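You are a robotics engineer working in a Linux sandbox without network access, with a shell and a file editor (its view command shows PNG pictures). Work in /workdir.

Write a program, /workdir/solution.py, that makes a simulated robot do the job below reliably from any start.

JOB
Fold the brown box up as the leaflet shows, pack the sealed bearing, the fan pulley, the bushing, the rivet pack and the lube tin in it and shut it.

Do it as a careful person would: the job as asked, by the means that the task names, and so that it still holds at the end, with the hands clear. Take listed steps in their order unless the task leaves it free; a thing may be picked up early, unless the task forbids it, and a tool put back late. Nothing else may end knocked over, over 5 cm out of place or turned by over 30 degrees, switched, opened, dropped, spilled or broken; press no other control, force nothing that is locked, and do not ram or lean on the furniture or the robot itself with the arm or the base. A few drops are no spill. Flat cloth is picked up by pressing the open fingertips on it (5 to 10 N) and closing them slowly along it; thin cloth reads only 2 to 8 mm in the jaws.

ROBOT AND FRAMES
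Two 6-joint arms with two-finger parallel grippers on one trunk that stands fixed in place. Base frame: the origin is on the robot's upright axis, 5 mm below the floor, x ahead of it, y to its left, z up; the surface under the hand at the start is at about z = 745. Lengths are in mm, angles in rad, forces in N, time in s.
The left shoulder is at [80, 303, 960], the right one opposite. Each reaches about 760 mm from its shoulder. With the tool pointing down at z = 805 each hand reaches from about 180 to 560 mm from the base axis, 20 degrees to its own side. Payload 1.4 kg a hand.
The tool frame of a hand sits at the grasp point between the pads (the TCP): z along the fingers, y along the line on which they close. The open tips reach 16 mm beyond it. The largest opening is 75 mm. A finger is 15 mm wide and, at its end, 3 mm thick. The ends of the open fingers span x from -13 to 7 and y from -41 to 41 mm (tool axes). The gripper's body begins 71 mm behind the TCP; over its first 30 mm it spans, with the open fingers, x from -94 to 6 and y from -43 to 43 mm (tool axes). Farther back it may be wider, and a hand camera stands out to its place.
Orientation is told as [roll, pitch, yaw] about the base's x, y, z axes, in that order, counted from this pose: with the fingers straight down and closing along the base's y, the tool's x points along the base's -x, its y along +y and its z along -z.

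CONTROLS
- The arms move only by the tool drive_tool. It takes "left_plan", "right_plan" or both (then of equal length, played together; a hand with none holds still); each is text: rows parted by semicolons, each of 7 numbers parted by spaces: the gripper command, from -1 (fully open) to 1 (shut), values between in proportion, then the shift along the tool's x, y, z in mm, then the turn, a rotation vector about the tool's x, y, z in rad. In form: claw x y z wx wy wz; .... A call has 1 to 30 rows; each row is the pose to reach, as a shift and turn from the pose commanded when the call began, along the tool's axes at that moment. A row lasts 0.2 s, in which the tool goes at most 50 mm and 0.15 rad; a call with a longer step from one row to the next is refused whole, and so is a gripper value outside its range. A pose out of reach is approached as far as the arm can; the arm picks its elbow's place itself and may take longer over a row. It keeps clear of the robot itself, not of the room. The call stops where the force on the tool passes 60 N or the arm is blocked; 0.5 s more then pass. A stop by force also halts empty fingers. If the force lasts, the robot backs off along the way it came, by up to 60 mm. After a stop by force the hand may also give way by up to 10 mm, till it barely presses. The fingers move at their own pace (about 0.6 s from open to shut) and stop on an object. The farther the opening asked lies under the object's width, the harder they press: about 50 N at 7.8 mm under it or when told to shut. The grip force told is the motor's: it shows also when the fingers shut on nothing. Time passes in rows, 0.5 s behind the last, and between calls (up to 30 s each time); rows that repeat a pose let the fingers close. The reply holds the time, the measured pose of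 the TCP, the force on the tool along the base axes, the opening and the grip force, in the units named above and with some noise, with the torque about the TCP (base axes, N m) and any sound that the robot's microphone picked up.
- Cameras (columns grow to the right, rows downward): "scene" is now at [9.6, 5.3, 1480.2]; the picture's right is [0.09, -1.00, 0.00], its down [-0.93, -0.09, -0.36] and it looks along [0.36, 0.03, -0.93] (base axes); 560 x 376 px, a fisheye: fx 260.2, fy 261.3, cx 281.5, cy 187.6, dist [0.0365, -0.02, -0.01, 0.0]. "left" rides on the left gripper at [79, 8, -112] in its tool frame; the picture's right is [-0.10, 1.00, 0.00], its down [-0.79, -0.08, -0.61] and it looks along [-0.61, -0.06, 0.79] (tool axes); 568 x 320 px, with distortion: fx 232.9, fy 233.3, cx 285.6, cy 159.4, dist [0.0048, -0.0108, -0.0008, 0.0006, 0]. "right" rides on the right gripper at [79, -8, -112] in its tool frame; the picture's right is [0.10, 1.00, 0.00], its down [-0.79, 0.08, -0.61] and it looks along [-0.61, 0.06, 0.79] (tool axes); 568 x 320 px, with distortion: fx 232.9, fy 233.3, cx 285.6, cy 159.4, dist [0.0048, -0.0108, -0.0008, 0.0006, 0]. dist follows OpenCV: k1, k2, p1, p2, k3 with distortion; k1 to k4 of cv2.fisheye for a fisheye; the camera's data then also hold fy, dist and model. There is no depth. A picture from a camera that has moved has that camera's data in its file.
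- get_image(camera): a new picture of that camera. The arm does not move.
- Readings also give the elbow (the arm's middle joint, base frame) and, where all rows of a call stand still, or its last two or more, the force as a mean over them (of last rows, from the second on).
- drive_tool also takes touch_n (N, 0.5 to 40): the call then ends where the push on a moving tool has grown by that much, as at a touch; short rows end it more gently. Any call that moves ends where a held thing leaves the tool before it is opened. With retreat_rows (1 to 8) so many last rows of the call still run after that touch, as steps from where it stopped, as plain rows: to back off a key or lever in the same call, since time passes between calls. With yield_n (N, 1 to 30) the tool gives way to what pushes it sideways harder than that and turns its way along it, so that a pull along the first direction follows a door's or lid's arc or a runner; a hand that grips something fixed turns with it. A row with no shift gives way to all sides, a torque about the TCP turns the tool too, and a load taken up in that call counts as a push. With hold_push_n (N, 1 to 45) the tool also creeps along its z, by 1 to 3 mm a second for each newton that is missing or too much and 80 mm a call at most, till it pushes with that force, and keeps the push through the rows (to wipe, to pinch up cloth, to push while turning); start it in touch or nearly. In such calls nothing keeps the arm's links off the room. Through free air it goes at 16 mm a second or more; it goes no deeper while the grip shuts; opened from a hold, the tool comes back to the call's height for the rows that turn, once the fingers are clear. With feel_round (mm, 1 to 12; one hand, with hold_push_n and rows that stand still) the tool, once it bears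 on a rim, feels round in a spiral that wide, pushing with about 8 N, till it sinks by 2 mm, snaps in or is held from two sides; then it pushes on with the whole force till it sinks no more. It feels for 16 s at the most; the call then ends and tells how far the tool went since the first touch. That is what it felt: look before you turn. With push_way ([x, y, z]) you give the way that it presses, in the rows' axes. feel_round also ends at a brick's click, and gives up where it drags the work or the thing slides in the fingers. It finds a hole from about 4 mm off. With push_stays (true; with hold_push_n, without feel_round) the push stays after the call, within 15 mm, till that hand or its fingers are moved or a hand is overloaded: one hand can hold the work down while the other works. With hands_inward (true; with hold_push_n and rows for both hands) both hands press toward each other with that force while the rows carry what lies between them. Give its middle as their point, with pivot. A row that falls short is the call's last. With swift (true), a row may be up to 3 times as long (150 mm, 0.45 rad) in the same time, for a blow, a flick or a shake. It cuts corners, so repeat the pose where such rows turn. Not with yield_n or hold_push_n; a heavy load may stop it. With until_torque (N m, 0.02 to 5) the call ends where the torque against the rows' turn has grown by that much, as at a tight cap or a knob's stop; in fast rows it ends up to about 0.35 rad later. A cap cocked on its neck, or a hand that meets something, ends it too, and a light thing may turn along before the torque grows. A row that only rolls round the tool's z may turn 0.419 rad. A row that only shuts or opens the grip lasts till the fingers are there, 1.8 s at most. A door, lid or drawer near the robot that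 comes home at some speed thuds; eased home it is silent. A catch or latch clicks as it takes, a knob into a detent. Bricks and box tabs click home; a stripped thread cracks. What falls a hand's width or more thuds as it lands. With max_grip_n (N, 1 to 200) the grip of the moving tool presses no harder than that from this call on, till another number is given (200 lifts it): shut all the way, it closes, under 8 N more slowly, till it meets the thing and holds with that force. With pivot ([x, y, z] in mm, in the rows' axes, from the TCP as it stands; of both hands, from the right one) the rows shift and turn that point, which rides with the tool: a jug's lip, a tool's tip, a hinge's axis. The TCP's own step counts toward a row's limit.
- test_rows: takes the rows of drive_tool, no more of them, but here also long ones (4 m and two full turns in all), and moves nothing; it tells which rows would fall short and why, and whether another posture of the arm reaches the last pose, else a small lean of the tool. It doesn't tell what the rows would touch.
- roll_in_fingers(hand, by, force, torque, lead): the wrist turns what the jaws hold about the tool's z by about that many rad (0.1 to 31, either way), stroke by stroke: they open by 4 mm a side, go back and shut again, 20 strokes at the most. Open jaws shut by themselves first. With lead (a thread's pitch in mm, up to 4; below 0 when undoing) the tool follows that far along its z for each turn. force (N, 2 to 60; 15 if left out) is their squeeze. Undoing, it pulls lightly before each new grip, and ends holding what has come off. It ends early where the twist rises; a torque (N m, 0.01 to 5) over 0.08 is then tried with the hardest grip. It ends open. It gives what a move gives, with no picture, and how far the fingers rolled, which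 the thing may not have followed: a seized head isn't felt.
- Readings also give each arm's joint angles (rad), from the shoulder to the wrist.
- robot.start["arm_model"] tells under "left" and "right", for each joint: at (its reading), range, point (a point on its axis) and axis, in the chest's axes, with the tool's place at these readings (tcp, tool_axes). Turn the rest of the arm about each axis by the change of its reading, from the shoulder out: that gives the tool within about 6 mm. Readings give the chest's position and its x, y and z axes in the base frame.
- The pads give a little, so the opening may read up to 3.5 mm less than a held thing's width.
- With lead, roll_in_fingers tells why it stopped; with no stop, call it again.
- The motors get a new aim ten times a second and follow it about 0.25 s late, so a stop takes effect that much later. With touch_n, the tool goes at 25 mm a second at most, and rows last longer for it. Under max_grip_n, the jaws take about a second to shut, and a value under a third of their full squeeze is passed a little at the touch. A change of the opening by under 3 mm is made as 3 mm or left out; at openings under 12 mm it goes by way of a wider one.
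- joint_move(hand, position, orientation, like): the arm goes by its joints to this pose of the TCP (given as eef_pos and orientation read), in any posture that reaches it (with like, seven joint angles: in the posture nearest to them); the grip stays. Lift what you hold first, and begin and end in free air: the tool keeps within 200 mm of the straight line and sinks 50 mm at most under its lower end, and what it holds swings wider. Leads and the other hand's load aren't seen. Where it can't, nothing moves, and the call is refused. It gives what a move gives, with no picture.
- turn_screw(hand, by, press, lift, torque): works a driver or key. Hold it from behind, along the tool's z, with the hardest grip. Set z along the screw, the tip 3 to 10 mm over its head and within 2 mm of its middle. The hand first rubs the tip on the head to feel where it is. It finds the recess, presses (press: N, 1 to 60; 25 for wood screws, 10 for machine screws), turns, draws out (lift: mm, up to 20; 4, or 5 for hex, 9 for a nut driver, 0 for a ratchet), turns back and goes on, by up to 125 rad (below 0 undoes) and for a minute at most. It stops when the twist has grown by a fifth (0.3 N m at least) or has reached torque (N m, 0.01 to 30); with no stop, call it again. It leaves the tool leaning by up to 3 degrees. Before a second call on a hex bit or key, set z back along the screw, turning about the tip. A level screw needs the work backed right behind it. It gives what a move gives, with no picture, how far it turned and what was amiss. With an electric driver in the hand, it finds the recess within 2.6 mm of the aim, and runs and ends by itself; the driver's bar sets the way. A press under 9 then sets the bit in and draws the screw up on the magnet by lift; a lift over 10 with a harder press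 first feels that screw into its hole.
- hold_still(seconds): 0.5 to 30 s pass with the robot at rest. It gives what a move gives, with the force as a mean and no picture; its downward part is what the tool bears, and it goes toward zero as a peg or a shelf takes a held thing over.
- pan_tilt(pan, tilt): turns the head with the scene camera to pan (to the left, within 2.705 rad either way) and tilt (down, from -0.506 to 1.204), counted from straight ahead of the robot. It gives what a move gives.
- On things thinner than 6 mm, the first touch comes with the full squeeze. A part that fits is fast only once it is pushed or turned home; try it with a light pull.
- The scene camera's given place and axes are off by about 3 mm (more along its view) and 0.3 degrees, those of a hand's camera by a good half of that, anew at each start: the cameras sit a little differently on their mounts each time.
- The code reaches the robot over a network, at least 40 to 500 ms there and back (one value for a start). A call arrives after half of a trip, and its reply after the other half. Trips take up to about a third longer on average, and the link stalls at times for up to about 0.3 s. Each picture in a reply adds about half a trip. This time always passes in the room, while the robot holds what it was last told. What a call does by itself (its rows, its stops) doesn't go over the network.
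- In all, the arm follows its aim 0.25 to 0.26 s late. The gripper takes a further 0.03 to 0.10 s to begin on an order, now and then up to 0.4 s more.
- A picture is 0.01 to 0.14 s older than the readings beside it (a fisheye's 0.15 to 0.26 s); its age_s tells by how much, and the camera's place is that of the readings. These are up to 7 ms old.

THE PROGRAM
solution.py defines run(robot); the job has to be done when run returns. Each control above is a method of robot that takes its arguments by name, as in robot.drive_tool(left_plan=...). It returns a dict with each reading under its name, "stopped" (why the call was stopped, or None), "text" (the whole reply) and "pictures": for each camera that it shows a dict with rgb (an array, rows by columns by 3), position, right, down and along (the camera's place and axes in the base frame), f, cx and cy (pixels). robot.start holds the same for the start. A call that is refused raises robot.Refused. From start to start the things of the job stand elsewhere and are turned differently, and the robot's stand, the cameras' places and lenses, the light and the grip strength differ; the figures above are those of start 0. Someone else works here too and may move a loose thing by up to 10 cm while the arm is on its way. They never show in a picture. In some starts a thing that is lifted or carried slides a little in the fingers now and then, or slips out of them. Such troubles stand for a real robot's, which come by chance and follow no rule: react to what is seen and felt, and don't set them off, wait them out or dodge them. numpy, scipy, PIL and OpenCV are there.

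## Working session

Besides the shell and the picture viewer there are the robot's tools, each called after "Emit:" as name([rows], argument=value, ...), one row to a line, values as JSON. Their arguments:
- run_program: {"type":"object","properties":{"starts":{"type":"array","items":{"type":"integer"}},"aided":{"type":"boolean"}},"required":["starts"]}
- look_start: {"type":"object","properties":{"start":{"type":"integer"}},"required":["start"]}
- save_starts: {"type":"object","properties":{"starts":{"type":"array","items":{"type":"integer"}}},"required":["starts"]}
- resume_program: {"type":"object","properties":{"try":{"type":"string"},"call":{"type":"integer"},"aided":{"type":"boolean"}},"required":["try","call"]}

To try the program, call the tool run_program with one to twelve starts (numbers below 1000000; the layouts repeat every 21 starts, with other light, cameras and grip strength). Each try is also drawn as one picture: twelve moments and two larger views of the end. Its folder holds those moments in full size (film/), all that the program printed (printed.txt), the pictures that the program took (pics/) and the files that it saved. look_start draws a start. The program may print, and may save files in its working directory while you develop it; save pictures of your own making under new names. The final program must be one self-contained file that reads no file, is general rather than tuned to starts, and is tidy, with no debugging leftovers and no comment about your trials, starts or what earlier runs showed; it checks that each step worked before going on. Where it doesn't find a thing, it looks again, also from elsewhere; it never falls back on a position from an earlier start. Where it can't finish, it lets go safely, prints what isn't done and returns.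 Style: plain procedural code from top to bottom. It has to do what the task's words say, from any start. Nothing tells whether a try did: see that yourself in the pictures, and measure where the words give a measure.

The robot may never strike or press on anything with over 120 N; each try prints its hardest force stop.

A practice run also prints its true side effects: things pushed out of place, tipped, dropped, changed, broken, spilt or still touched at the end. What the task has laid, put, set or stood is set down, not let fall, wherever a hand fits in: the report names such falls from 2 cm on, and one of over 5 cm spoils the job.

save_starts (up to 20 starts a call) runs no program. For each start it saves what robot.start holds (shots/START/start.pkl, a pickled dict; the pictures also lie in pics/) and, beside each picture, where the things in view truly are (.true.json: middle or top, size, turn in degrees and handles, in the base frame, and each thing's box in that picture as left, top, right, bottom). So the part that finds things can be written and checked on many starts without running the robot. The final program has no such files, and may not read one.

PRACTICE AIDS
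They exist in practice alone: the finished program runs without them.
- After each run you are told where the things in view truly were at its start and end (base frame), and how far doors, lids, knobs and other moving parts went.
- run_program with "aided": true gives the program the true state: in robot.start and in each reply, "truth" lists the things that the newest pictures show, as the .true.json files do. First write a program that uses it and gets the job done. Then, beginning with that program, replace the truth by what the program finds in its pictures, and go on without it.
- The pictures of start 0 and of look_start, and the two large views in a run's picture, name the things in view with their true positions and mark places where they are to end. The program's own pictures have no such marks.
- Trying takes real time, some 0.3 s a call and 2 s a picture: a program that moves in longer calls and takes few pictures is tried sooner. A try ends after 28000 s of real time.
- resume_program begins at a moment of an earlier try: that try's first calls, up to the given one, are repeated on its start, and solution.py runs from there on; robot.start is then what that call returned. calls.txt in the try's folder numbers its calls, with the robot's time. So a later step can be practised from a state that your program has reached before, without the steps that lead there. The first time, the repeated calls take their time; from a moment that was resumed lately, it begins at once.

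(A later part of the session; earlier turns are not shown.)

```bash
cd /workdir && cat src/a_base.py src/c_box.py src/d_room.py src/e_move.py
```

```text
"""Fold the spares box, pack the five parts into it and shut it.

Lengths are in mm, forces in N, angles in rad. The box frame has its origin in the middle of the
floor panel, y toward the lid and z up. Most geometry functions also take stacks of their arguments.
"""
import re
from itertools import product
from types import SimpleNamespace

import cv2
import numpy as np
from scipy.spatial.transform import Rotation

EX, EY, EZ = np.eye(3)
TOOL_DOWN = np.diag([-1.0, 1.0, -1.0])
DEG = np.pi / 180

world = SimpleNamespace()


class Failed(Exception):
    """A step could not be completed."""


# ---------------------------------------------------------------- geometry

def vec(*values):
    return np.array(values, float)


def norm(v):
    return np.sqrt(dot(v, v))


def dot(a, b):
    return (a * b).sum(-1)


def unit(v):
    return v / np.maximum(norm(v), 1e-9)[..., None]


def cross(a, b):
    return a[..., [1, 2, 0]] * b[..., [2, 0, 1]] - a[..., [2, 0, 1]] * b[..., [1, 2, 0]]


def apply(R, v):
    return (R @ v[..., None])[..., 0]


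def inverse(R):
    return np.swapaxes(R, -1, -2)


def blend(a, b, angle):
    """The direction that lies at this angle from a toward b."""
    return np.cos(angle)[..., None] * a + np.sin(angle)[..., None] * b


def rot(vector):
    angle = norm(vector)[..., None, None]
    K = cross(np.eye(3), unit(vector)[..., None, :])
    return np.eye(3) + np.sin(angle) * K + (1 - np.cos(angle)) * (K @ K)


def turn(axis, angle):
    return rot(axis * np.asarray(angle)[..., None])


def rotvec(R):
    return Rotation.from_matrix(R).as_rotvec()


def wrap(angle):
    return (angle + np.pi) % (2 * np.pi) - np.pi


# ---------------------------------------------------------------- box model

CARD = 3.0


def panel(name, parent, hinge, outward, outline):
    outline = np.c_[outline, np.zeros(len(outline))]
    if cross(outline, np.roll(outline, -1, 0))[:, 2].sum() < 0:
        outline = outline[::-1]
    hinge = vec(*hinge, 0)
    return SimpleNamespace(name=name, parent=parent, hinge=hinge, outward=outward, outline=outline,
                           axis=cross(outward, EZ), width=((outline - hinge) @ outward).max())


def blank_panels():
    """The panels of the flat blank, each after the one that it hangs on."""
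    def whole(*half):
        return list(half) + [(-x, y) for x, y in half[::-1]]

    panels = [
        panel("floor", None, (0, 0), EY, whole((101.5, -91.5), (101.5, 91.5))),
        panel("front wall", "floor", (0, -91.5), -EY, whole((103, -91.5), (103, -139.5))),
        panel("wall top", "front wall", (0, -139.5), -EY, whole((99.5, -139.5), (99.5, -146.4))),
        panel("inner wall", "wall top", (0, -146.4), -EY, whole((99.5, -146.4), (98, -192.7))),
        panel("back wall", "floor", (0, 91.5), EY, whole((101, 91.5), (101, 139.6))),
        panel("lid", "back wall", (0, 139.6), EY, whole((96.5, 139.6), (96.5, 312.6))),
        panel("flap", "lid", (0, 312.6), EY, whole((90.5, 312.6), (79, 352.5)))]
    for side, sign in (("left", -1), ("right", 1)):
        for name, parent, hinge, outward, outline in (
                ("side", "floor", (101.5, 0), EX,
                 [(101.5, -88.2), (149.6, -88.2), (149.6, 88.2), (101.5, 88.2)]),
                ("front ear", side + " side", (127, -88.2), -EY,
                 [(105.5, -88.2), (105.5, -146), (139, -146), (148.7, -127), (148.7, -88.2)]),
                ("back ear", side + " side", (126, 88.2), EY,
                 [(104.5, 88.2), (104.5, 144), (138, 144), (147.3, 125), (147.3, 88.2)]),
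                ("wing", "lid", (96.5, 240), EX,
                 [(96.5, 145), (108, 151), (121, 163), (135.5, 190), (135.5, 292), (96.5, 307)])):
            panels.append(panel(side + " " + name, parent, vec(*hinge) * [sign, 1],
                                outward * [sign, 1, 1], np.array(outline) * [sign, 1]))
    for index, item in enumerate(panels):
        item.index = index
    return {item.name: item for item in panels}


PANELS = blank_panels()
WALLS = ["left side", "right side", "front wall"]
FRONT = ["front wall", "wall top", "inner wall"]
FRONT_EARS = ["left front ear", "right front ear"]
LID = ["back wall", "lid", "flap", "left wing", "right wing"]

# The estimated state: both arms' calibration, the head camera's error, and the box's pose,
# its size against the drawing and its crease angles.
HEAD, BOX, SIZE, CREASES = slice(60, 66), slice(66, 70), 70, slice(71, 71 + len(PANELS))
POSE = [66, 67, 69]             # the box's x, y and yaw


def crease(name):
    """Where a panel's angle is kept in the state."""
    return CREASES.start + PANELS[name].index


def box_pose(x=None):
    x = world.x if x is None else x
    return x[..., BOX][..., :3], turn(EZ, x[..., BOX][..., 3])


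def box_point(*point):
    origin, R = box_pose()
    return origin + world.x[SIZE] * R @ vec(*point)


def panel_frames(x):
    """For each panel, the shift and turn that take it from the flat blank to its place."""
    frames = {"floor": box_pose(x)}
    for item in list(PANELS.values())[1:]:
        shift, R = frames[item.parent]
        turned = R @ turn(item.axis, x[..., crease(item.name)])
        frames[item.name] = shift + x[..., SIZE, None] * ((R - turned) @ item.hinge), turned
    return frames


def hinge_frame(name, x=None):
    """A crease's middle and axis, the direction of its panel when flat, and the parent's normal."""
    item = PANELS[name]
    shift, R = panel_frames(world.x if x is None else x)[item.parent]
    return shift + world.x[SIZE] * R @ item.hinge, R @ item.axis, R @ item.outward, R[:, 2]


def with_angles(angles):
    x = world.x.copy()
    for name, angle in angles.items():
        x[crease(name)] = angle
    return x


def move_box(pose):
    """Note that the box has come to this pose with what it holds."""
    origin, change = box_pose()[0].copy(), pose - world.x[POSE]
    for part in (world.parts[name] for name in world.packed):
        part.centre = origin + change * [1, 1, 0] + turn(EZ, change[2]) @ (part.centre - origin)
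        part.yaw += change[2]
    world.x[POSE] = pose


def angle_of(*names):
    return sum(world.x[crease(name)] for name in names)


def expect(name, angle, doubt=7 * DEG):
    """Take a crease to be near this angle till the next look."""
    world.x[crease(name)], world.doubts[name] = angle, doubt


# ---------------------------------------------------------------- clearance

# Balls that cover a finger (y counted from its pad) and the rest of a hand, in the tool frame.
FINGER_BALLS = vec((1, 2, 11, 5), (1, 5, -8, 6), (-20, 5, -10, 6), (-2, 9, -32, 9), (-22, 9, -32, 9),
                   (-44, 9, -35, 9), (-6, 17, -60, 13), (-44, 17, -60, 13), (-80, 17, -66, 13))
HAND_BALLS = vec(*[(x, y, -89, 20) for x in (-13, -44, -75) for y in (-24, 24)],
                 (-44, 0, -122, 35), (12, 0, -125, 18), (48, 0, -125, 14), (88, 0, -120, 26))
LINK_BALLS = [(5, 5, 0, 38), (4, 4, 0, 38), (3, 4, 0.5, 40), (3, 3, 0, 42), (2, 3, 0.75, 48), (2, 3, 0.5, 55),
              (2, 3, 0.25, 55), (2, 2, 0, 55), (1, 2, 0.6, 50)]
FINGER_COUNT = 2 * len(FINGER_BALLS)
BALL_RADII = np.r_[FINGER_BALLS[:, 3], FINGER_BALLS[:, 3], HAND_BALLS[:, 3], vec(*LINK_BALLS)[:, 3]]
# The robot keeps its two arms' commanded poses about this far apart; it does not count the cameras.
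GUARD_RADII = BALL_RADII + np.r_[np.full(FINGER_COUNT + 8, 8), -80, -80, 10, 0, 0, 10, 25, 30, 30, 25, 10]


def block(centre, half, R=np.eye(3), pad=0.0):
    return np.r_[centre, half, pad, R.ravel()]


PLINTH = block((0, 0, 820), (160, 410, 73))
BODY_BLOCKS = [block((0, 0, 700), (160, 422, 193), pad=8), block((0, 0, 1200), (60, 70, 400), pad=20)]


def arm_balls(arm, q, gap, cal=None):
    p, R, points = true_chain(arm, q, cal)
    finger = FINGER_BALLS[:, :3] + EY * (gap + 0 * q[..., 0])[..., None, None] / 2
    hand = np.concatenate([finger, finger * [1, -1, 1], 0 * finger[..., :1, :] + HAND_BALLS[:, :3]], -2)
    links = np.stack([points[..., a, :] * (1 - t) + points[..., b, :] * t for a, b, t, _ in LINK_BALLS], -2)
    return np.concatenate([hand @ inverse(R) + p[..., None, :], links], -2)


def card_blocks(but=()):
    blocks = []
    for name, (shift, R) in panel_frames(world.x).items():
        outline = world.x[SIZE] * PANELS[name].outline
        low, high = outline.min(0), outline.max(0)
        if name not in but:
            blocks.append(block(shift + R @ (low + high) / 2, (high - low + CARD * EZ) / 2, R))
    return blocks


def flat_panels():
    return [name for name, (_, R) in panel_frames(world.x).items() if R[2, 2] > 0.99]


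def table_height():
    return world.x[BOX][2] - CARD / 2


def table_block():
    return block((0, 0, table_height() - 200), (2000, 2000, 200))


def off_table(points):
    """How far these points are beyond the table's edge; negative if they are over the table."""
    return (np.abs((points - world.table[:3]) @ world.table[7:].reshape(3, 3)) - world.table[3:6])[..., :2].max(-1)


def part_blocks(*but):
    """Blocks for the parts; a round one takes three."""
    return [block(part.centre, part.size / 2 * shape, turn(EZ, part.yaw + angle * DEG))
            for part in world.parts.values() if part.name not in but
            for shape, angle in ([(1, 0)] if part.size[0] > part.size[1] else
                                 product([(0.93, 0.53, 1)], (0, 60, 120)))]


def fixed_blocks():
    return BODY_BLOCKS + world.leaflet + world.walls


def other(arm):
    return world.arms[arm is world.arms[0]]


def arm_blocks(arm, q=None, margin=15):
    balls = arm_balls(arm, true_joints(arm) if q is None else q, arm.gap)
    return [block(centre, (0, 0, 0), pad=radius + margin) for centre, radius in zip(balls, BALL_RADII)]


def guard_blocks(arm, q, gap, force):
    balls = arm_balls(arm, q + joint_loads(arm, q, force)[1] / STIFFNESS, gap)
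    return [block(centre, (0, 0, 0), pad=radius) for centre, radius in zip(balls, GUARD_RADII)]


def distance(points, blocks):
    """How far each point is from the nearest block."""
    nearest = np.full(points.shape[:-1], 1e4)
    for item in blocks:
        over = np.abs((points - item[:3]) @ item[7:].reshape(3, 3)) - item[3:6]
        outside = np.maximum(over, 0)
        depth = np.minimum(np.maximum(np.maximum(over[..., 0], over[..., 1]), over[..., 2]), 0)
        nearest = np.minimum(nearest, np.sqrt(np.einsum("...i,...i", outside, outside)) + depth - item[6])
    return nearest


def clearance(arm, q, gap, blocks, touched=()):
    """The least room around an arm. Its fingers may meet the touched blocks."""
    balls = arm_balls(arm, q, gap)
    as_read = arm_balls(arm, q - world.x[arm.cal][ZERO], gap, 0 * CAL_MEAN)
    room = np.minimum(distance(balls, blocks), distance(as_read, BODY_BLOCKS))
    room[..., FINGER_COUNT:] = np.minimum(room[..., FINGER_COUNT:],
                                          distance(balls[..., FINGER_COUNT:, :], touched))
    return (room - BALL_RADII).min(-1)


def joint_margin(arm, q):
    """The least angle left to a joint's stop; 150 mm of spare reach count as one rad."""
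    read = q - world.x[arm.cal][ZERO]
    low = np.maximum(arm.limits[:, 0], [-2, -2, 0, -2, 0.15, -3])
    high = np.minimum(arm.limits[:, 1], [2, 3, 3, 2, np.pi - 0.15, 3])
    bend = q[..., 2] - FOREARM_BEND
    spare = (UPPER_ARM + FOREARM) * bend * np.abs(bend) / 8
    return np.minimum(np.minimum(read - low, high - read).min(-1), spare / 150)


def stack(paths):
    """Paths of equal length as arrays of positions, axes, gaps and forces."""
    return [np.array([[point[k] for point in path] for path in paths], float) for k in range(4)]


def joint_ease(arm, q):
    """From 1 up, these paths keep well off the joints' stops; under 0, they are unusable."""
    jumps = np.abs(np.diff(q, axis=-2)).max((-1, -2), initial=0) > 2.2
    return np.where(jumps, -1, (joint_margin(arm, q).min(-1) - 0.05) / 0.2)


def rate(arm, keys, costs, blocks, touched, guarded, keep=60):
    """Rate stacked key poses by their room at the joints and around the arm; under 0 is unusable."""
    p, R, gap, force = keys
    q = true_joints_for(arm, p, R)
    ease = joint_ease(arm, q)
    rating = np.full(ease.shape, -1.0)
    order = np.argsort(costs - np.minimum(ease, 1), kind="stable")
    order = order[ease[order] > 0]
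    for first in range(0, len(order), keep):
        some = order[first:first + keep]
        if rating.max() >= min(ease[some[0]], 1) - costs[some[0]] + 2:
            break
        push = joint_loads(arm, q[some], force[some])[1]
        aim = q[some] + push / STIFFNESS
        worst = np.minimum.reduce([
            np.interp(strain(arm, q[some], push).max(-1), (1, 1.22, 1.55, 2), (1, 0.12, 0, -1)),
            ease[some], (joint_margin(arm, aim).min(-1) - 0.04) / 0.15,
            (clearance(arm, q[some], gap[some], blocks, touched).min(-1) - 2) / 20,
            clearance(arm, aim, gap[some], BODY_BLOCKS).min(-1) / 10,
            np.where(force[some, :, 2] < -10, -off_table(p[some]) / 30 - 1.2, 1).min(-1)])
        apart = (distance(arm_balls(arm, aim, gap[some]), guarded) - GUARD_RADII).min((-1, -2))
        merit = np.minimum(worst, 1) + np.minimum(apart / 40 - 1, 0) - costs[some]
        rating[some] = np.where(worst > 0, np.maximum(merit + 2, 0.01), -1)
    return rating


def ranked(options, keys_of, cost_of, arms=None, blocks=(), touched=None, guarded=(), count=1):
    """Each arm's best (rating, arm, option) for a motion whose key poses depend on the option."""
    keys, costs = stack([keys_of(*option) for option in options]), vec(*[cost_of(*o) for o in options])
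    touched = (card_blocks() if touched is None else touched) + [table_block()]
    found = []
    for arm in arms or world.arms:
        rating = rate(arm, keys, costs, fixed_blocks() + list(blocks), touched, guarded)
        found += [(rating[k], arm, options[k]) for k in np.argsort(-rating)[:count] if rating[k] > 0]
    return sorted(found, key=lambda item: -item[0])


def choose(what, *arguments, **options):
    found = ranked(*arguments, **options)
    if not found:
        raise Failed("no arm has room to " + what)
    log("choose", what, found[0][1].hand[0], [v if isinstance(v, str) else round(float(v), 1) for v in found[0][2]], round(found[0][0] - 2, 2))  # DEV
    return found[0][1:]


# ---------------------------------------------------------------- motion

REST_JOINTS = vec(-0.15, -0.45, 2.25, 1.25, np.pi / 2, 0)


def call(name, **arguments):
    reply = getattr(world.robot, name)(**arguments)
    if "left_eef_pos" in reply:
        for arm in world.arms:
            read_arm(arm, reply)
    world.clicks += str(reply.get("heard")).count("click")
    world.last = reply  # DEV
    note_truth(reply)  # DEV
    [log("HEARD", line) for line in reply["text"].split("\n") if re.search("sound|hear|click|thud", line)]  # DEV
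    return reply


def friction_lead(arm, load, way):
    """How far the command has to run ahead for each joint to move the given way."""
    learnt = np.where(way > 0, arm.extra[0], arm.extra[1])
    return way * (FRICTION + LOAD_FRICTION * np.abs(load)) + learnt


def plan_commands(arm, joints, gaps, forces):
    """Joint commands that allow for friction, sag and the force to be exerted."""
    weight, push = joint_loads(arm, joints, forces)
    push = push / np.maximum(strain(arm, joints, push), 1)[:, None]
    at, way, run, ways = true_joints(arm), arm.way, np.zeros(6), []
    for q, rising in zip(joints, np.diff(norm(push), prepend=np.inf) > 0.5):
        moving = np.abs(q - at) > 0.0015
        run = np.where(moving, np.where(np.sign(q - at) == way, run, 0) + np.abs(q - at), run)
        way = np.where(moving, np.sign(q - at), 0 if rising else way)
        at = np.where(moving, q, at)
        ways.append(way)
    lead = friction_lead(arm, weight + push, np.array(ways)) + push / STIFFNESS
    read = joints - joint_error(world.x[arm.cal], weight + STIFFNESS * lead)
    low = np.maximum(arm.limits[:, 0] + 0.01, [-3, -3, FOREARM_BEND + 0.1, -3, 0, -3])
    commands = np.c_[np.clip(read + lead, low, arm.limits[:, 1] - 0.01), gaps]
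    return SimpleNamespace(commands=commands, way=way, run=run, read=read[-1])


def send_rows(arms, commands, **options):
    """Play joint commands (rows by arms by 7) in one call; returns how many of them were played."""
    plans = {}
    for k, arm in enumerate(arms):
        (p0, R0), (p, R) = chain(arm, arm.command)[:2], chain(arm, commands[:, k, :6])[:2]
        rows = np.c_[np.clip(1 - commands[:, k, 6] / 37.5, -1, 1), (p - p0) @ R0, rotvec(R0.T @ R)]
        plans[arm.hand + "_plan"] = ";".join(" ".join("%.5f" % v for v in row) for row in rows)
    reply = call("drive_tool", **plans, **options)
    why = reply["stopped"] or " ".join(reply[key] for key in reply if "out of reach" in key)
    row = re.search(r"row (\d+)", why)
    played = min(int(row[1]), len(commands)) if row else len(commands)
    for k, arm in enumerate(arms):
        arm.command, arm.gap = commands[played - 1, k, :6], commands[played - 1, k, 6]
        arm.in_step &= not why
    why and log("CUT", why)  # DEV
    if reply["stopped"] or re.search(r"short by \d\d", why):
        recover(arms, reply["stopped"])
    return played if reply["stopped"] else len(commands)


def wait(seconds):
    stopped = call("hold_still", seconds=seconds)["stopped"]
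    if stopped:
        recover(world.arms, stopped)


def recover(arms, stopped):
    """Take up the commands again after a call was cut short; only the loss of a touch is harmless."""
    harmful = stopped and ("left the tool" not in stopped or any(arm.load for arm in arms))
    reply = call("hold_still", seconds=1)
    for arm in world.arms if harmful else arms:
        recover_command(arm, reply)
    if harmful:
        raise Failed("a move was cut short: " + stopped)


def recover_command(arm, reply):
    """After a stop, work out the pose that the robot now aims at from the force that it reads."""
    p, _, points, axes = chain(arm, arm.q)
    torque = 1e-3 * cross(axes, p - points) @ reply[arm.hand + "_contact_force"] \
        + axes @ reply[arm.hand + "_wrist_torque"]
    arm.command, arm.in_step = arm.q - torque / STIFFNESS, False
    arm.aim = here(arm)


def send_commands(arms, commands, **options):
    """Play joint commands, with as many rows between them and in as many calls as it takes."""
    while len(commands):
        knots = np.concatenate([[[np.r_[arm.command, arm.gap] for arm in arms]], commands])
        size = np.abs(np.diff(knots[..., :6], axis=0)).max((1, 2)) / 0.2
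        for k, arm in enumerate(arms):
            p, R = chain(arm, knots[:, k, :6])[:2]
            size = np.maximum.reduce([size, norm(np.diff(p, axis=0)) / 47,
                                      norm(rotvec(inverse(R[:-1]) @ R[1:])) / 0.142])
        rows = np.concatenate([np.linspace(a, b, int(s) + 2)[1:] for a, b, s in zip(knots, knots[1:], size)])
        commands = rows[send_rows(arms, rows[:30], **options):]


def play_joints(tracks, hold=0, free=False, **options):
    """Follow (arm, joints, gaps, forces) tracks together. Free moves also teach the joint friction."""
    arms = [track[0] for track in tracks]
    plans = [plan_commands(*track) for track in tracks]
    rows = np.arange(max(len(plan.commands) for plan in plans) + hold)
    send_commands(arms, np.stack([plan.commands.take(rows, 0, mode="clip") for plan in plans], 1), **options)
    for arm, plan in zip(arms, plans):
        arm.way = plan.way
        if free and arm.in_step:
            change = 0.4 * np.clip(plan.read - arm.q, -0.02, 0.02) * (plan.run > 0.03)
            arm.extra = arm.extra + [change * (plan.way > 0), change * (plan.way < 0)]


def track(arm, path):
    p, R, gaps, forces = (values[0] for values in stack([path]))
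    joints = true_joints_for(arm, p, R)
    if joint_margin(arm, joints).min() < -0.2:
        raise Failed("a pose is out of the %s arm's reach" % arm.hand)
    return arm, joints, gaps, forces


def play(arm, path, **options):
    """Follow a path of (position, axes, gap, force) points, one every 0.2 s."""
    play_joints([track(arm, path)], **options)
    arm.aim = path[-1]


def place(point, R, tool, gap, force=np.zeros(3)):
    """The path point that has this point of the tool at that point of the room."""
    return point - R @ tool, R, gap, np.r_[force, tool]


def between(start, end, count):
    turning = rotvec(end[1] @ start[1].T)
    shares = np.arange(1, count + 1) / count
    gaps = start[2] + (end[2] - start[2]) * shares
    gaps *= (gaps > 12) | (end[2] > 0)                  # the jaws skip small orders, so they are shut in one step
    return [(start[0] + (end[0] - start[0]) * t, rot(turning * t) @ start[1], gap, start[3] + (end[3] - start[3]) * t)
            for t, gap in zip(shares, gaps)]


def through(start, points, step):
    """A path from a start (left out) through the points, in steps of about this length."""
    path = [start]
    for end in points:
        last = path[-1]
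        size = max(norm(end[0] - last[0]), 80 * norm(rotvec(end[1] @ last[1].T))) / step
        path += between(last, end, int(max(size, norm(end[3][:3] - last[3][:3]) / 9)) + 1)
    return path[1:]


def here(arm):
    return (*tool_pose(arm), arm.gap, NO_FORCE)


def lag(arm, point):
    """How far the tool's working spot is from where a path point has it."""
    return point[0] + point[1] @ point[3][3:] - tool_point(arm, point[3][3:])


def shifted(point, shift, gap=None):
    return point[0] + shift, point[1], point[2] if gap is None else gap, np.r_[0, 0, 0, point[3][3:]]


def move(arm, *points, step=15.0, **options):
    play(arm, through(arm.aim, points, step), **options)


def grip(arm, gap, force):
    """Work the fingers alone; returns the opening that they come to."""
    rows = np.array([[np.r_[arm.command, gap]]] * 5)
    rows[0, 0, 5] -= 0.008 * (arm.way[5] or 1)          # a row that moves does not wait for the jaws
    send_rows([arm], rows, max_grip_n=force)
    arm.aim = (*arm.aim[:2], gap, arm.aim[3])
    return arm.read_gap


def joint_line(knots, step):
    return np.concatenate([np.linspace(a, b, int(np.abs(b - a).max() / step) + 2)[1:]
                           for a, b in zip(knots, knots[1:])])


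def find_route(arm, start, goal, gap, blocks):
    """Joint-space corners of a clear route; near its ends it may pass as close as they lie."""
    ends = np.array([start, goal])
    room, tips = clearance(arm, ends, gap, blocks), true_chain(arm, ends)[0]

    def clear(a, b):
        q = joint_line([a, b], 0.04)
        away = norm(true_chain(arm, q)[0][:, None] - tips)
        wanted = np.minimum((np.minimum(room, 12) - 4 + 0.2 * away).min(1), 25)
        return (clearance(arm, q, gap, blocks) > wanted).all()

    if clear(start, goal):
        return [start, goal]
    lifts = [np.zeros(6), vec(0, -0.2, 0.05, 0.1, 0, 0), vec(0, -0.45, 0.15, 0.15, 0, 0)]
    firsts, lasts = ([q for q in (np.clip(end + lift, *(arm.limits + [0.15, -0.15]).T) for lift in lifts)
                      if clear(end, q)] for end in ends)
    random = np.random.default_rng(0)
    for spread in (0, 0.2, 0.4, 0.7):
        vias = start + (goal - start) * random.uniform(0.2, 0.8, (60, 1)) \
            + spread * (random.normal(size=(60, 6)) - [0, 1.2, 0, 0, 0, 0])
        vias = vias[(joint_margin(arm, vias) > 0.1) & (clearance(arm, vias, gap, blocks) > 30)]
        middles = [[q] for q in sorted(vias, key=lambda q: norm(q - ends).sum())[:12]] if spread else [[]]
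        for middle, first, last in product(middles, firsts, lasts):
            knots = [first] + middle + [last]
            if all(clear(a, b) for a, b in zip(knots, knots[1:])):
                return [start] + knots + [goal]
    raise Failed("the %s arm has no clear route" % arm.hand)


def travel_joints(arm, goal, gap=None):
    gap = arm.gap if gap is None else gap
    route = find_route(arm, true_joints(arm), goal, max(gap, arm.read_gap), everything_but(arm))
    joints = joint_line(route, 0.01)
    p, R = true_chain(arm, joints)[:2]
    steps = np.maximum.reduce([norm(np.diff(p, axis=0)) / 40, np.abs(np.diff(joints, axis=0)).max(1) / 0.16,
                               norm(np.diff(R, axis=0).reshape(-1, 9)) / 0.17])
    rows = np.r_[np.nonzero(np.diff(np.floor(np.r_[0, np.cumsum(steps)] + 0.5)))[0], -1]
    play_joints([(arm, joints[rows], np.full(len(rows), gap), NO_FORCE)], hold=1, free=True)
    arm.aim = (p[-1], R[-1], gap, NO_FORCE)


def travel(arm, point):
    """Go to a point in free air by a clear route."""
    travel_joints(arm, true_joints_for(arm, *point[:2]), point[2])
    if not arm.in_step:
        take_control(arm)
        move(arm, shifted(point, 0), hold=1)


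def at_rest(arm):
    return np.abs(true_joints(arm) - REST_JOINTS).max() < 0.15


def rest(arm):
    if not at_rest(arm):
        travel_joints(arm, REST_JOINTS)
    if not arm.in_step:
        take_control(arm)


def take_control(arm):
    """Make the robot's own idea of the commanded pose known, by commanding the present one."""
    p, R = arm.read_p + 5 * EZ, arm.read_R
    call("joint_move", hand=arm.hand, position=p.tolist(), like=np.insert(arm.q, 2, 0).tolist(),
         orientation=Rotation.from_matrix(R @ TOOL_DOWN).as_euler("xyz").tolist())
    arm.command, arm.in_step = solve_joints(arm, p, R), True
    arm.aim = here(arm)
```

```bash
cd /workdir && cat src/h_carry.py src/i_work.py
```

```text
# ---------------------------------------------------------------- carrying parts

PAD = vec(-4, 0, 7)             # the middle of what the pads hold of a low part
GRASP_PITCHES = vec(-33, -22, -10, 5, 15, 25, 34, 42) * DEG
HEADINGS = np.arange(0, 360, 15) * DEG
FREE_INSIDE = vec(-83, -64), vec(83, 82)        # what the lid's wings and flap leave free of the box
CORNER_SPOTS = vec((-44, 52), (44, 52), (-44, -34), (44, -34))


def fingertip(y=0.0, pitch=1.0):
    """The lowest point of a finger whose pad is at this y, in the tool frame."""
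    return vec(1 + 6 * np.clip(pitch / 0.1, -1, 1), y, 16)


def base_of(part):
    return part.centre - part.size[2] / 2 * EZ


def grasp_point(option, gap, lift=0.0):
    """The fingertips are just over the ground on either side of a part whose base is at the option's place."""
    *base, heading, pitch = option
    R = hand_axes(blend(EX, EY, heading), pitch)
    return place(base + (1 + lift + R[2] @ (PAD - fingertip(0, pitch))) * EZ, R, PAD, gap)


def grasp_task(spots, pitch, gap):
    """Reaching down to one of these (base, heading, cost) spots."""
    costs = {(*base, heading, pitch): cost + abs(pitch - 0.3) / 2 for base, heading, cost in spots}
    return list(costs), lambda *option: [grasp_point(option, gap, lift) for lift in (65, 0)], \
        lambda *option: costs[option]


def pick_spots(part):
    headings = part.yaw + vec(90, 270) * DEG if part.size[0] > part.size[1] else HEADINGS
    return [(base_of(part), heading, 0) for heading in headings]


def pick_gap(part):
    return min(part.size[1] + (12 if in_box(part.centre) else 26), 75.0)


def in_box(point):
    origin, R = box_pose()
    return (np.abs((point - origin) @ R)[:2] < (100, 90)).all()


def low_route(arm, part, corners):
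    """A carried part's path by these points, no higher than it has to be, and the height of that."""
    knots = np.array([true_joints_for(arm, *point[:2]) for point in corners])
    blocks, lifts = everything_but(arm, part.name), vec(20, 42, 68, 100, 150, 200, 260)
    if joint_margin(arm, knots).min() < 0.04 or any(clearance(arm, knots[1:-1], part.size[1], BODY_BLOCKS) < 6):
        return np.inf, None
    p, R = true_chain(arm, joint_line(knots, 0.05))[:2]
    points = p * [1, 1, 0] + (corners[-1][0][2] + lifts[:, None, None]) * EZ
    q = true_joints_for(arm, points, R)
    underside = (points + R @ PAD - 9 * EZ)[..., None, :] + (part.size[0] / 2 + 4) * blend(EX, EY, HEADINGS[::2])
    blocked = (clearance(arm, q, part.size[1], blocks) < 4) | (distance(underside, blocks).min(-1) < 13)
    levels = (blocked * np.arange(1, len(lifts) + 1)[:, None]).max(0)
    levels = np.maximum.reduce([np.pad(levels, 1)[k:k + len(p)] for k in range(3)])
    levels = np.minimum(np.maximum.accumulate(levels), np.maximum.accumulate(levels[::-1])[::-1])
    if levels.max() == len(lifts) or joint_margin(arm, q[levels, range(len(p))]).min() < 0:
        return np.inf, None
    path = [(*pose, *corners[-1][2:]) for pose in zip(points[levels, range(len(p))], R)]
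    return lifts[levels.max()], [shifted(corners[0], (path[0][0] - corners[0][0]) * EZ)] + path


def carrying_route(arm, part, pick, put):
    """The straight route, or one that passes between the raised lid and the robot if that is lower."""
    start, goal = grasp_point(pick, 0.0), grasp_point(put, 0.0)
    best, near_side = low_route(arm, part, [start, goal]), world.front_arm.side
    for lane, x, heading in product(([80], [160], [240, 70], [300, 50]), (165, 185), HEADINGS[::2]):
        if best[0] <= 100 or not world.tray_ready:
            break
        corners = [grasp_point((*box_point(near_side * x, y, 40), heading, 0.0), 0.0) for y in lane]
        if all(clearance(arm, true_joints_for(arm, *point[:2]), part.size[1], card_blocks()) > 8 for point in corners):
            best = min(best, low_route(arm, part, [start, *corners, goal]), key=lambda route: route[0])
    return best


def plan_transfer(part, spots):
    """The best arm, pick option and put option for taking a part to one of these spots, or None."""
    plans, blocks = [], part_blocks(part.name) + card_blocks(flat_panels())
    for wall in world.walls:                    # the hands keep within the table's ends, unless a part lies there
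        wall[6] += min(distance(part.centre, [wall]) - 130, 0)
    for pitch in GRASP_PITCHES if spots else ():
        for first, arm, pick in ranked(*grasp_task(pick_spots(part), pitch, pick_gap(part)), blocks=blocks):
            for second, _, put in ranked(*grasp_task(spots, pitch, part.size[1] + 2), [arm], blocks):
                plans.append((min(first, second) + 0.2 * (first + second), arm, pick, put))
    best, best_value = None, -np.inf
    for rating, arm, pick, put in sorted(plans, key=lambda plan: -plan[0]):
        if rating > best_value:
            height, path = carrying_route(arm, part, pick, put)
            if rating - max(height - 70, 0) / 200 > best_value:
                best, best_value = (arm, pick, put, path), rating - max(height - 70, 0) / 200
    return best


def outline_of(part, yaw):
    """Level steps from a part's middle to its rim."""
    rim = blend(EX, EY, np.arange(8) * np.pi / 4)
    return (rim.round() if part.size[0] > part.size[1] else rim) * part.size / 2 @ turn(EZ, -yaw)


def rim_distance(part, heading):
    if part.size[0] == part.size[1]:
        return part.size[0] / 2
    return 0.5 / (np.abs(blend(EX, EY, heading - part.yaw)) / part.size).max()


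def room_inside(points):
    """How far a part's outline keeps within the free space of the box."""
    origin, R = box_pose()
    local = ((points - origin) @ R)[..., :2]
    return np.minimum(local - FREE_INSIDE[0], FREE_INSIDE[1] - local).min((-1, -2))


def spots_in_box(part):
    """The bushing belongs in the middle and the other parts round it."""
    homes = CORNER_SPOTS.mean(0, keepdims=True) if part.name == "bushing" else CORNER_SPOTS
    others, spots = part_blocks(part.name), []
    for home, offset in product(homes, vec(*product((-6, 0, 6), repeat=2))):
        base = box_point(*(home + offset), CARD / 2)
        outlines = base + 5 * EZ + outline_of(part, HEADINGS + np.pi / 2)
        rooms = np.minimum(room_inside(outlines), distance(outlines, others).min(-1) - 3)
        spots += [(base, heading, norm(offset) / 60 + max(5 - room, 0) / 20)
                  for heading, room in zip(HEADINGS, rooms) if room > 0]
    return spots


def nearest_arm(part):
    return min(world.arms, key=lambda arm: norm(part.centre - arm.shoulder))


def awkwardness(arm, points):
    """How far these points are from the distance at which an arm works best."""
    return np.abs(norm((points - arm.shoulder)[..., :2]) - 425)


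def spots_on_table(part, cost_of, avoid=()):
    """The best free places on the table that the arm nearest to a part gets to."""
    bases = level_grid(vec(450, 0, table_height()), vec(330, 750), 25).reshape(-1, 3)
    awkward = awkwardness(nearest_arm(part), bases)
    cards = [block(point * [1, 1, 0] + table_height() * EZ, (0, 0, 0))
             for point in card_points(world.x, SLAB_POINTS[::4], SLAB_PANEL[::4])]
    room = distance(bases, cards + card_blocks() + part_blocks(part.name) + fixed_blocks() + list(avoid))
    costs = cost_of(bases) + np.maximum(100 - room, 0) / 100 + np.maximum(awkward - 80, 0) / 200
    costs[(room < 55) | (awkward > 200) | (off_table(bases) > -60) | (distance(bases, world.walls) < 90)] = np.inf
    spots = []
    while len(spots) < 400 and np.isfinite(costs.min()):
        spots += [(bases[costs.argmin()], heading, costs.min()) for heading in HEADINGS[::2]]
        costs[norm(bases - spots[-1][0]) < 40] = np.inf
    return [(base, heading, cost - spots[0][2]) for base, heading, cost in spots]


def look_for(arm, part, reach):
    """Find a part anew in a hand's view; returns None if it is not within reach of its place."""
    found = find_part(take_view(arm), part.name, base_of(part), reach,
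                      CARD_COLOUR if in_box(part.centre) else TABLE_COLOUR, places_but(part.name))
    log("see", part.name, "%.2f" % found.score, (found.centre - part.centre)[:2], found.size[1].round(), part_error(found))  # DEV
    return found if found.score > (0.33 if reach < 30 else 0.42) else None


def confirm(arm, part, if_unseen=None):
    """The part as a hand above it sees it, provided that it still lies about where it was."""
    found = look_for(arm, part, 25) or look_for(arm, part, 130) or if_unseen
    if not found:
        world.mistakes.append(world.parts.pop(part.name))
        raise Failed("the %s is not where it was seen" % part.name)
    found.yaw = part.yaw + wrap(2 * (found.yaw - part.yaw)) / 2 * (part.size[0] > part.size[1])
    world.parts[part.name] = found
    if norm(found.centre - part.centre) > 15 or abs(found.yaw - part.yaw) > 20 * DEG:
        raise Failed("the %s has moved" % part.name)
    return found


def touch_down(arm, option, gap, press):
    p, R, _, force = grasp_point(option, gap)
    move(arm, grasp_point(option, gap, 5), step=9, free=not arm.load)
    move(arm, (p, R, gap, force - np.r_[press * EZ, 0, 0, 0]), step=2, hold=1)


def pick_up(arm, part, pick):
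    """Set the fingertips down round a part, centre them by a last look and shut them; returns the opening."""
    gap = pick_gap(part)
    travel(arm, grasp_point(pick, gap, 65))
    yaw, part = part.yaw, confirm(arm, part)
    posture = pick[3] + part.yaw - yaw, pick[4]
    move(arm, grasp_point((*base_of(part), *posture), gap, 30), step=10)
    touch_down(arm, (*base_of(part), *posture), gap, 4)
    show(arm, "at", fingertip(0, pick[4]))  # DEV
    seen = SimpleNamespace(**vars(part))
    seen.centre = part.centre + (tool_point(arm, fingertip(0, pick[4])) - base_of(part)) * EZ
    miss = ((look_for(arm, seen, 20) or seen).centre - tool_point(arm, PAD)) * [1, 1, 0]
    log("miss", miss)  # DEV
    if norm(miss) > 6:
        move(arm, shifted(arm.aim, 5 * EZ))
        touch_down(arm, (*base_of(part) + miss, *posture), gap, 4)
    width = min(grip(arm, 0.0, 12 if part.name == "rivet pack" else 30) for _ in range(2))
    log("width", width)  # DEV
    if abs(width + 1 - PARTS[part.name][0][1]) > 10:
        raise Failed("the jaws did not get the %s" % part.name)
    arm.load = world.parts.pop(part.name)
    arm.load.yaw -= posture[0]
    return width


def follow_box(arm, put):
    """Look whether the box has shifted under a hand that has come with a part, and adjust its place for it."""
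    (origin, R), yaw = box_pose(), world.x[POSE][2]
    spot = (put[:3] - origin) @ R
    look(arm)
    put = *box_point(*spot), put[3] + world.x[POSE][2] - yaw, put[4]
    move(arm, grasp_point(put, 0.0, 26), step=10)
    return put


def transfer(part, arm, pick, put, path):
    """Pick a part up and set it down as planned."""
    log("carry", max(p[0][2] for p in path) - table_height())  # DEV
    width = pick_up(arm, part, pick)
    move(arm, shifted(arm.aim, 18 * EZ), *path, step=30)
    if arm.read_gap > 0.7 * width:
        put = follow_box(arm, put) if in_box(vec(*put[:3])) else put
        touch_down(arm, put, 0.0, 3)
    show(arm, "put", fingertip(0, pick[4]))  # DEV
    if arm.read_gap < 0.7 * width:
        raise Failed("the %s slipped from the jaws" % part.name)
    part, arm.load = arm.load, None
    part.centre, part.yaw = np.r_[tool_point(arm, PAD)[:2], put[2] + part.size[2] / 2], part.yaw + put[3]
    world.parts[part.name] = part
    grip(arm, min(arm.read_gap + 9, 75), 20)
    move(arm, shifted(arm.aim, 25 * EZ), shifted(arm.aim, 55 * EZ), shifted(arm.aim, 70 * EZ, 75.0), step=10, hold=1)
    world.parts[part.name] = look_for(arm, part, 20) or part
    rest(arm)


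def hook_point(part, arm, option, share, press):
    """The shut fingertips stand behind a part that they have drawn by this share of the option's length."""
    length, heading, tilt, roll = option
    R = hand_axes(unit(cross(EZ, part.centre - arm.shoulder)), tilt) @ turn(EZ, roll)
    behind = rim_distance(part, heading) + 12 + 8 * np.cos(tilt)
    return place(base_of(part) + (share * length - behind) * blend(EX, EY, heading) + 5 * EZ, R,
                 vec(0, 0, 16) - np.sign(R[2]) * [6, 3, 0], 0.0, -press * EZ)


def plan_drag(part):
    """The arm and the option for drawing a part to a handier distance, or None."""
    arm, obstacles = nearest_arm(part), card_blocks() + part_blocks(part.name) + fixed_blocks()

    def keys(*option):
        return [shifted(hook_point(part, arm, option, 0, 0), 55 * EZ)] \
            + [hook_point(part, arm, option, share, 3) for share in (0, 1)]

    def cost(length, heading, tilt, roll):
        gain = awkwardness(arm, part.centre) - awkwardness(arm, part.centre + length * blend(EX, EY, heading))
        return (120 - gain) / 200 + abs(tilt) / 2 + abs(roll) / 8

    options = []
    for length, heading in product((45, 80, 120), HEADINGS):
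        way = base_of(part) + np.linspace(15, length - 10, 5)[:, None] * blend(EX, EY, heading)
        if cost(length, heading, 0, 0) < 0.5 and distance(way, obstacles).min() > part.size[0] / 2 + 10 \
                and off_table(way[-1]) < -50 and not in_box(part.centre):
            options += product([length], [heading], vec(-20, 10, 30, 42, 50, 57, 64, 70) * DEG,
                               vec(-100, -75, -45, 0, 45, 75, 100) * DEG)
    found = options and ranked(options, keys, cost, [arm], part_blocks(part.name))
    return found[0][1:] if found else None


def drag(part, arm, option):
    """Hook a part that the jaws cannot take, and draw it along as planned."""
    travel(arm, shifted(hook_point(part, arm, option, 0, 0), 55 * EZ))
    part = confirm(arm, part, part)
    above, down, end, eased = (hook_point(part, arm, option, *stage) for stage in ((0, 0), (0, 6), (1, 4), (0.9, 0)))
    move(arm, above, down, step=7, hold=1, max_grip_n=20)
    show(arm, "hook", arm.aim[3][3:])  # DEV
    move(arm, end, eased, shifted(eased, 55 * EZ), step=7)
    part.centre = part.centre + (option[0] - 12) * blend(EX, EY, option[1])
    rest(arm)


def make_room(needed):
    """Put the loose parts that lie in these blocks aside; returns whether that could be done."""
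    x = world.x.copy()
    x[POSE], x[CREASES] = world.work_pose, 0
    work_place = [block(point, (0, 0, 0)) for point in card_points(x, SLAB_POINTS[::4], SLAB_PANEL[::4])] + needed
    for name in loose_parts():
        part = world.parts[name]
        if distance(base_of(part) + 5 * EZ, needed) < part.size[0] / 2:
            plan = plan_transfer(part, spots_on_table(
                part, lambda bases: np.maximum(130 - distance(bases, work_place), 0) / 100
                + norm(bases - part.centre) / 600, needed))
            if not plan:
                world.unmovable.add(name)
                return False
            log("park", name, plan[0].hand[0], vec(*plan[1]), vec(*plan[2]))  # DEV
            transfer(part, *plan)
    return True


def take_stock():
    """With both arms at rest, see how the box and the parts stand."""
    def sort_out():
        world.packed |= {part.name for part in world.parts.values()
                         if room_inside(part.centre + outline_of(part, part.yaw)) > -8 and world.tray_ready}

    sort_out()
    note_parts(best_set(scan_table(look()[0], loose_parts())))
    search_parts()
    sort_out()


def plan_packing(part):
    """How to put a part in the box, or else to bring it nearer to that: an action and its plan, which may be None."""
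    arm, handy = world.front_arm, box_point(190 * world.front_arm.side, 60, 0)
    limit = min(awkwardness(arm, part.centre) - 20, 110)
    plan = plan_transfer(part, spots_in_box(part)) or plan_transfer(part, spots_on_table(
        part, lambda bases: np.where(awkwardness(arm, bases) < max(limit, 50), norm(bases - handy) / 400, np.inf),
        [block(part.centre, (0, 0, 0), pad=10)]))
    return (transfer, plan) if plan else (drag, plan_drag(part))


# ---------------------------------------------------------------- placing the box and the hands

HOLD_GAP = 60.0
GOOD_RATING = 2.6
PITCHES = np.arange(-20, 41, 10) * DEG


def holding(spots, press):
    """The task of pressing both fingertips on flat card, at one of these places in the box frame."""
    def keys(x, y, heading, pitch):
        point = place(box_point(x, y, CARD / 2), hand_axes(blend(EX, EY, heading), pitch),
                      fingertip(0, pitch), HOLD_GAP, -press * EZ)
        return [shifted(point, 70 * EZ), shifted(point, 0), point]

    options = [(*spot, heading, pitch) for spot, heading, pitch
               in product(spots, np.arange(0, 360, 30) * DEG, vec(-20, 15, 35) * DEG)]
    return options, keys, lambda x, y, *_: spots[x, y]


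def swept_blocks(arm, points):
    return [ball for p, R, _, _ in points for ball in arm_blocks(arm, true_joints_for(arm, p, R))]


def plan_hands(task, helping, moving, parts):
    """The best rating, arm and options for a task and for the other hand's task that helps it."""
    best = 0, None, None, None
    for rating, arm, option in ranked(*task, blocks=parts, touched=card_blocks(moving), count=5):
        if not helping:
            return rating, arm, option, None
        if best[0] > rating - 0.1:
            break
        keys = task[1](*option)
        guarded = [ball for p, R, gap, force in keys
                   for ball in guard_blocks(arm, true_joints_for(arm, p, R), gap, force)]
        blocks = parts + card_blocks(flat_panels()) + swept_blocks(arm, keys)
        for second, _, help_option in ranked(*helping, [other(arm)], blocks, guarded=guarded):
            both = max(min(rating, second) + 0.2 * (rating + second - 6), 0.01)
            if both > best[0]:
                best = both, arm, option, help_option
    return best


def pose_change(start, end):
    return np.concatenate([(end - start)[..., :2], wrap(end - start)[..., 2:]], -1)


def pose_distance(start, end):
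    return norm(pose_change(start, end) * [1, 0.7, 170])


def card_on_way(poses, count):
    """Points of the card at so many stages of a slide to each of these poses."""
    stages = world.x[POSE] + np.linspace(0, pose_change(world.x[POSE], poses), count)
    origin, R = box_pose()
    points = (card_points(world.x, SLAB_POINTS[::4], SLAB_PANEL[::4]) - origin) @ R
    return points @ turn(EZ, -stages[..., 2]) + (stages * [1, 1, 0] + origin * EZ)[..., None, :]


def slide_effort():
    """What a slide costs; it is more trouble with a flat or a laden box."""
    return 3 if not upright_walls() else 1 if world.packed else 0.3


def reachable_poses(pull):
    """The present pose and those that the box can be slid to, each with a cost that pulls toward the work pose."""
    poses = world.work_pose + vec(*product(range(-150, 121, 25), range(-320, 321, 40), np.arange(-50, 51, 10) * DEG))
    points = card_on_way(poses, 4)
    room = distance(points, fixed_blocks()).min(-1)
    overhang = (off_table(points[-1]) * (points[-1, ..., 2] < table_height() + 6)).max(-1)
    steady = np.maximum(off_table(points[-1].mean(-2)), off_table(poses) + 30) < -70
    usable = (room.min(0) > np.minimum(room[0], 20) - 2) & (room[-1] > 20) & steady
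    in_way = sum((norm(points[1:, usable] - world.parts[name].centre).min((0, 2)) < 52)
                 * (20 if name in world.unmovable else 0.1) for name in loose_parts())
    efforts = slide_effort() + np.maximum(overhang[usable] - 30, 0) / 150
    poses = np.vstack([world.x[POSE], poses[usable]])
    return poses, pull * pose_distance(poses, world.work_pose) / 200 + np.r_[0, in_way + efforts]


def best_pose(tasks, rating_here, pull):
    """Where the box had best be for one hand's task or for both hands' tasks."""
    poses, costs = reachable_poses(pull)
    shapes = [(*stack([keys(*option) for option in options])[:2], vec(*[cost(*option) for option in options]))
              for options, keys, cost in tasks]

    def in_reach(pose, arm, p, R, option_costs):
        change, origin = pose_change(poses[0], pose), box_pose()[0]
        turning = turn(EZ, change[2])
        ease = joint_ease(arm, true_joints_for(arm, (p - origin) @ turning.T + origin + change * [1, 1, 0],
                                               turning @ R))
        return ((2 + np.minimum(ease, 1) - option_costs) * (ease > 0)).max()

    hopes, best, best_value, trials = GOOD_RATING - costs, poses[0], -9, 0
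    while trials < 30 and hopes.max() > best_value + 0.02:
        k = hopes.argmax()
        reach = vec(*[[in_reach(poses[k], arm, *shape) for arm in world.arms] for shape in shapes])
        bound = np.minimum(reach[0], reach[1:, ::-1].min(0, initial=3)).max()
        if bound > 0 and bound - costs[k] < hopes[k] - 0.01:
            hopes[k] = bound - costs[k]
            continue
        if bound > 0:
            move_box(poses[k])
            rating, trials = min(rating_here(), GOOD_RATING), trials + 1
            move_box(poses[0])
            if rating > 0 and rating - costs[k] > best_value:
                best, best_value = poses[k], rating - costs[k]
            hopes = np.minimum(hopes, max(rating, 1.5) + pose_distance(poses, poses[k]) / 60 - costs)
        hopes[k] = -np.inf
    return best


def upright_walls():
    return [name for name in WALLS if angle_of(name) > 70 * DEG]


def slide_box(pose):
    """Take the box to this x, y and yaw: by an upright wall or, while it has none, by pressing on its floor."""
    walls = upright_walls()

    def at(option, share, held=True):
        wall, origin, change = option[0], box_pose()[0], pose_change(world.x[POSE], pose)
        if walls:
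            angle = angle_of(wall)
            p, R, gap, force = crease_point(wall, option[1:], 0, polar(26, angle), angle - 88 * DEG,
                                            0.0 if held else 26.0 if world.packed else 50.0)
        else:
            p, R, gap, force = crease_point(wall, option[1:], 0, (-100, CARD / 2), 0.0, 75.0, (0, -12 * held))
        turning = turn(EZ, share * change[2])
        return origin + share * change * [1, 1, 0] + turning @ (p - origin), turning @ R, gap, force

    def keys(*option):
        return [shifted(at(option, 0, False), 55 * EZ)] + [at(option, share) for share in (0, 0.5, 1)]

    def cost(wall, *option):
        return crease_cost(*option) + (world.locked and wall == "front wall")      # a grip there loosens its tabs

    options = [(wall, *option) for wall in walls or WALLS for option in crease_options((-45, 0, 45))]
    arm, option = choose("slide the box", options, keys, cost,
                         blocks=part_blocks(*world.packed), touched=card_blocks(FRONT))
    travel(arm, keys(*option)[0])
    look(arm)
    move(arm, keys(*option)[0], at(option, 0, False), step=10, free=True)
    move(arm, at(option, 0), hold=8, max_grip_n=25)
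    if walls and arm.read_gap < 1:
        raise Failed("the fingers missed the " + option[0])
    move(arm, *[at(option, share) for share in np.linspace(0, 1, 7)[1:]], step=10, hold=2, free=bool(walls))
    move(arm, at(option, 1, False), hold=3)
    move_box(world.x[POSE] + pose_change(world.x[POSE], pose))
    move(arm, shifted(arm.aim, 40 * EZ), shifted(arm.aim, 70 * EZ, 75.0), step=12)
    leave(arm)


def place_box(tasks, rating_here, pull=1.0):
    for _ in range(4):
        pose = best_pose(tasks, rating_here, pull)
        if pose_distance(world.x[POSE], pose) < 8:
            break
        log("slide", pose * [1, 1, 1 / DEG])  # DEV
        if make_room([block(point, (0, 0, 0), pad=15) for point in card_on_way(pose, 4)[1:].reshape(-1, 3)]):
            slide_box(pose)


def plan_work(what, task, helping=None, moving=()):
    """The arm and the options for a task and its helping task, with the parts that hinder them put aside."""
    unhindered, arm, option, _ = plan_hands(task, helping, moving, [])
    plan = plan_hands(task, helping, moving, part_blocks())
    if plan[0] < min(unhindered, GOOD_RATING) - 0.2:
        make_room(swept_blocks(arm, task[1](*option)))
        plan = plan_hands(task, helping, moving, part_blocks())
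    if not plan[0]:
        raise Failed("the arms have no room to " + what)
    log("plan", what, plan[1].hand[0], np.round(plan[2], 1).tolist(), np.round(plan[3] or [], 1).tolist(), round(plan[0] - 2, 2))  # DEV
    return plan[1:]


def take_places(what, task, helping=None, moving=()):
    """Place the box for a task, put the helping hand in its place and bring the other to its start."""
    place_box([task, helping] if helping else [task], lambda: plan_hands(task, helping, moving, [])[0])
    arm, option, help_option = plan_work(what, task, helping, moving)
    if helping:
        first, *others = helping[1](*help_option)
        travel(other(arm), first)
        move(other(arm), *others)
    travel(arm, task[1](*option)[0])
    look(arm)
    return arm, option


def work(arm, points, step=6.0, **options):
    """Follow a path while the holding hand leans against its sideways force."""
    path, holder = through(arm.aim, points, step), other(arm)
    p, R, gap, force = holder.aim
    leaning = [(p, R, gap, np.r_[-0.8 * point[3][:2], force[2:]]) for point in path]
    play_joints([track(arm, path), track(holder, leaning)], **options)
    arm.aim, holder.aim = path[-1], leaning[-1]


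def bend(arm, points, stride=5):
    """Work along points a few at a time, and adjust their forces by how far the hand lags or leads."""
    effort = 1.0
    efforts = []  # DEV
    for first in range(0, len(points), stride):
        work(arm, [(p, R, gap, force * np.repeat((effort, 1), 3))
                   for p, R, gap, force in points[first:first + stride]], 9)
        q = true_joints(arm)
        push = joint_loads(arm, q, arm.aim[3])[1]
        behind = push @ (true_joints_for(arm, *arm.aim[:2]) - q) / (push @ (push / STIFFNESS) + 0.02)
        efforts.append("%.1f %s" % (effort * (1 + behind), trs(world.last)))  # DEV
        effort = np.clip(effort * (1 + 0.7 * behind), 0.4, 1.8)
    log(" | ".join(efforts))  # DEV


def leave(arm):
    """Take both hands away from the box."""
    rest(arm)
    holder = other(arm)
    if not at_rest(holder):
        move(holder, shifted(holder.aim, 0), shifted(holder.aim, 70 * EZ), step=20)
        rest(holder)
    take_stock()
```

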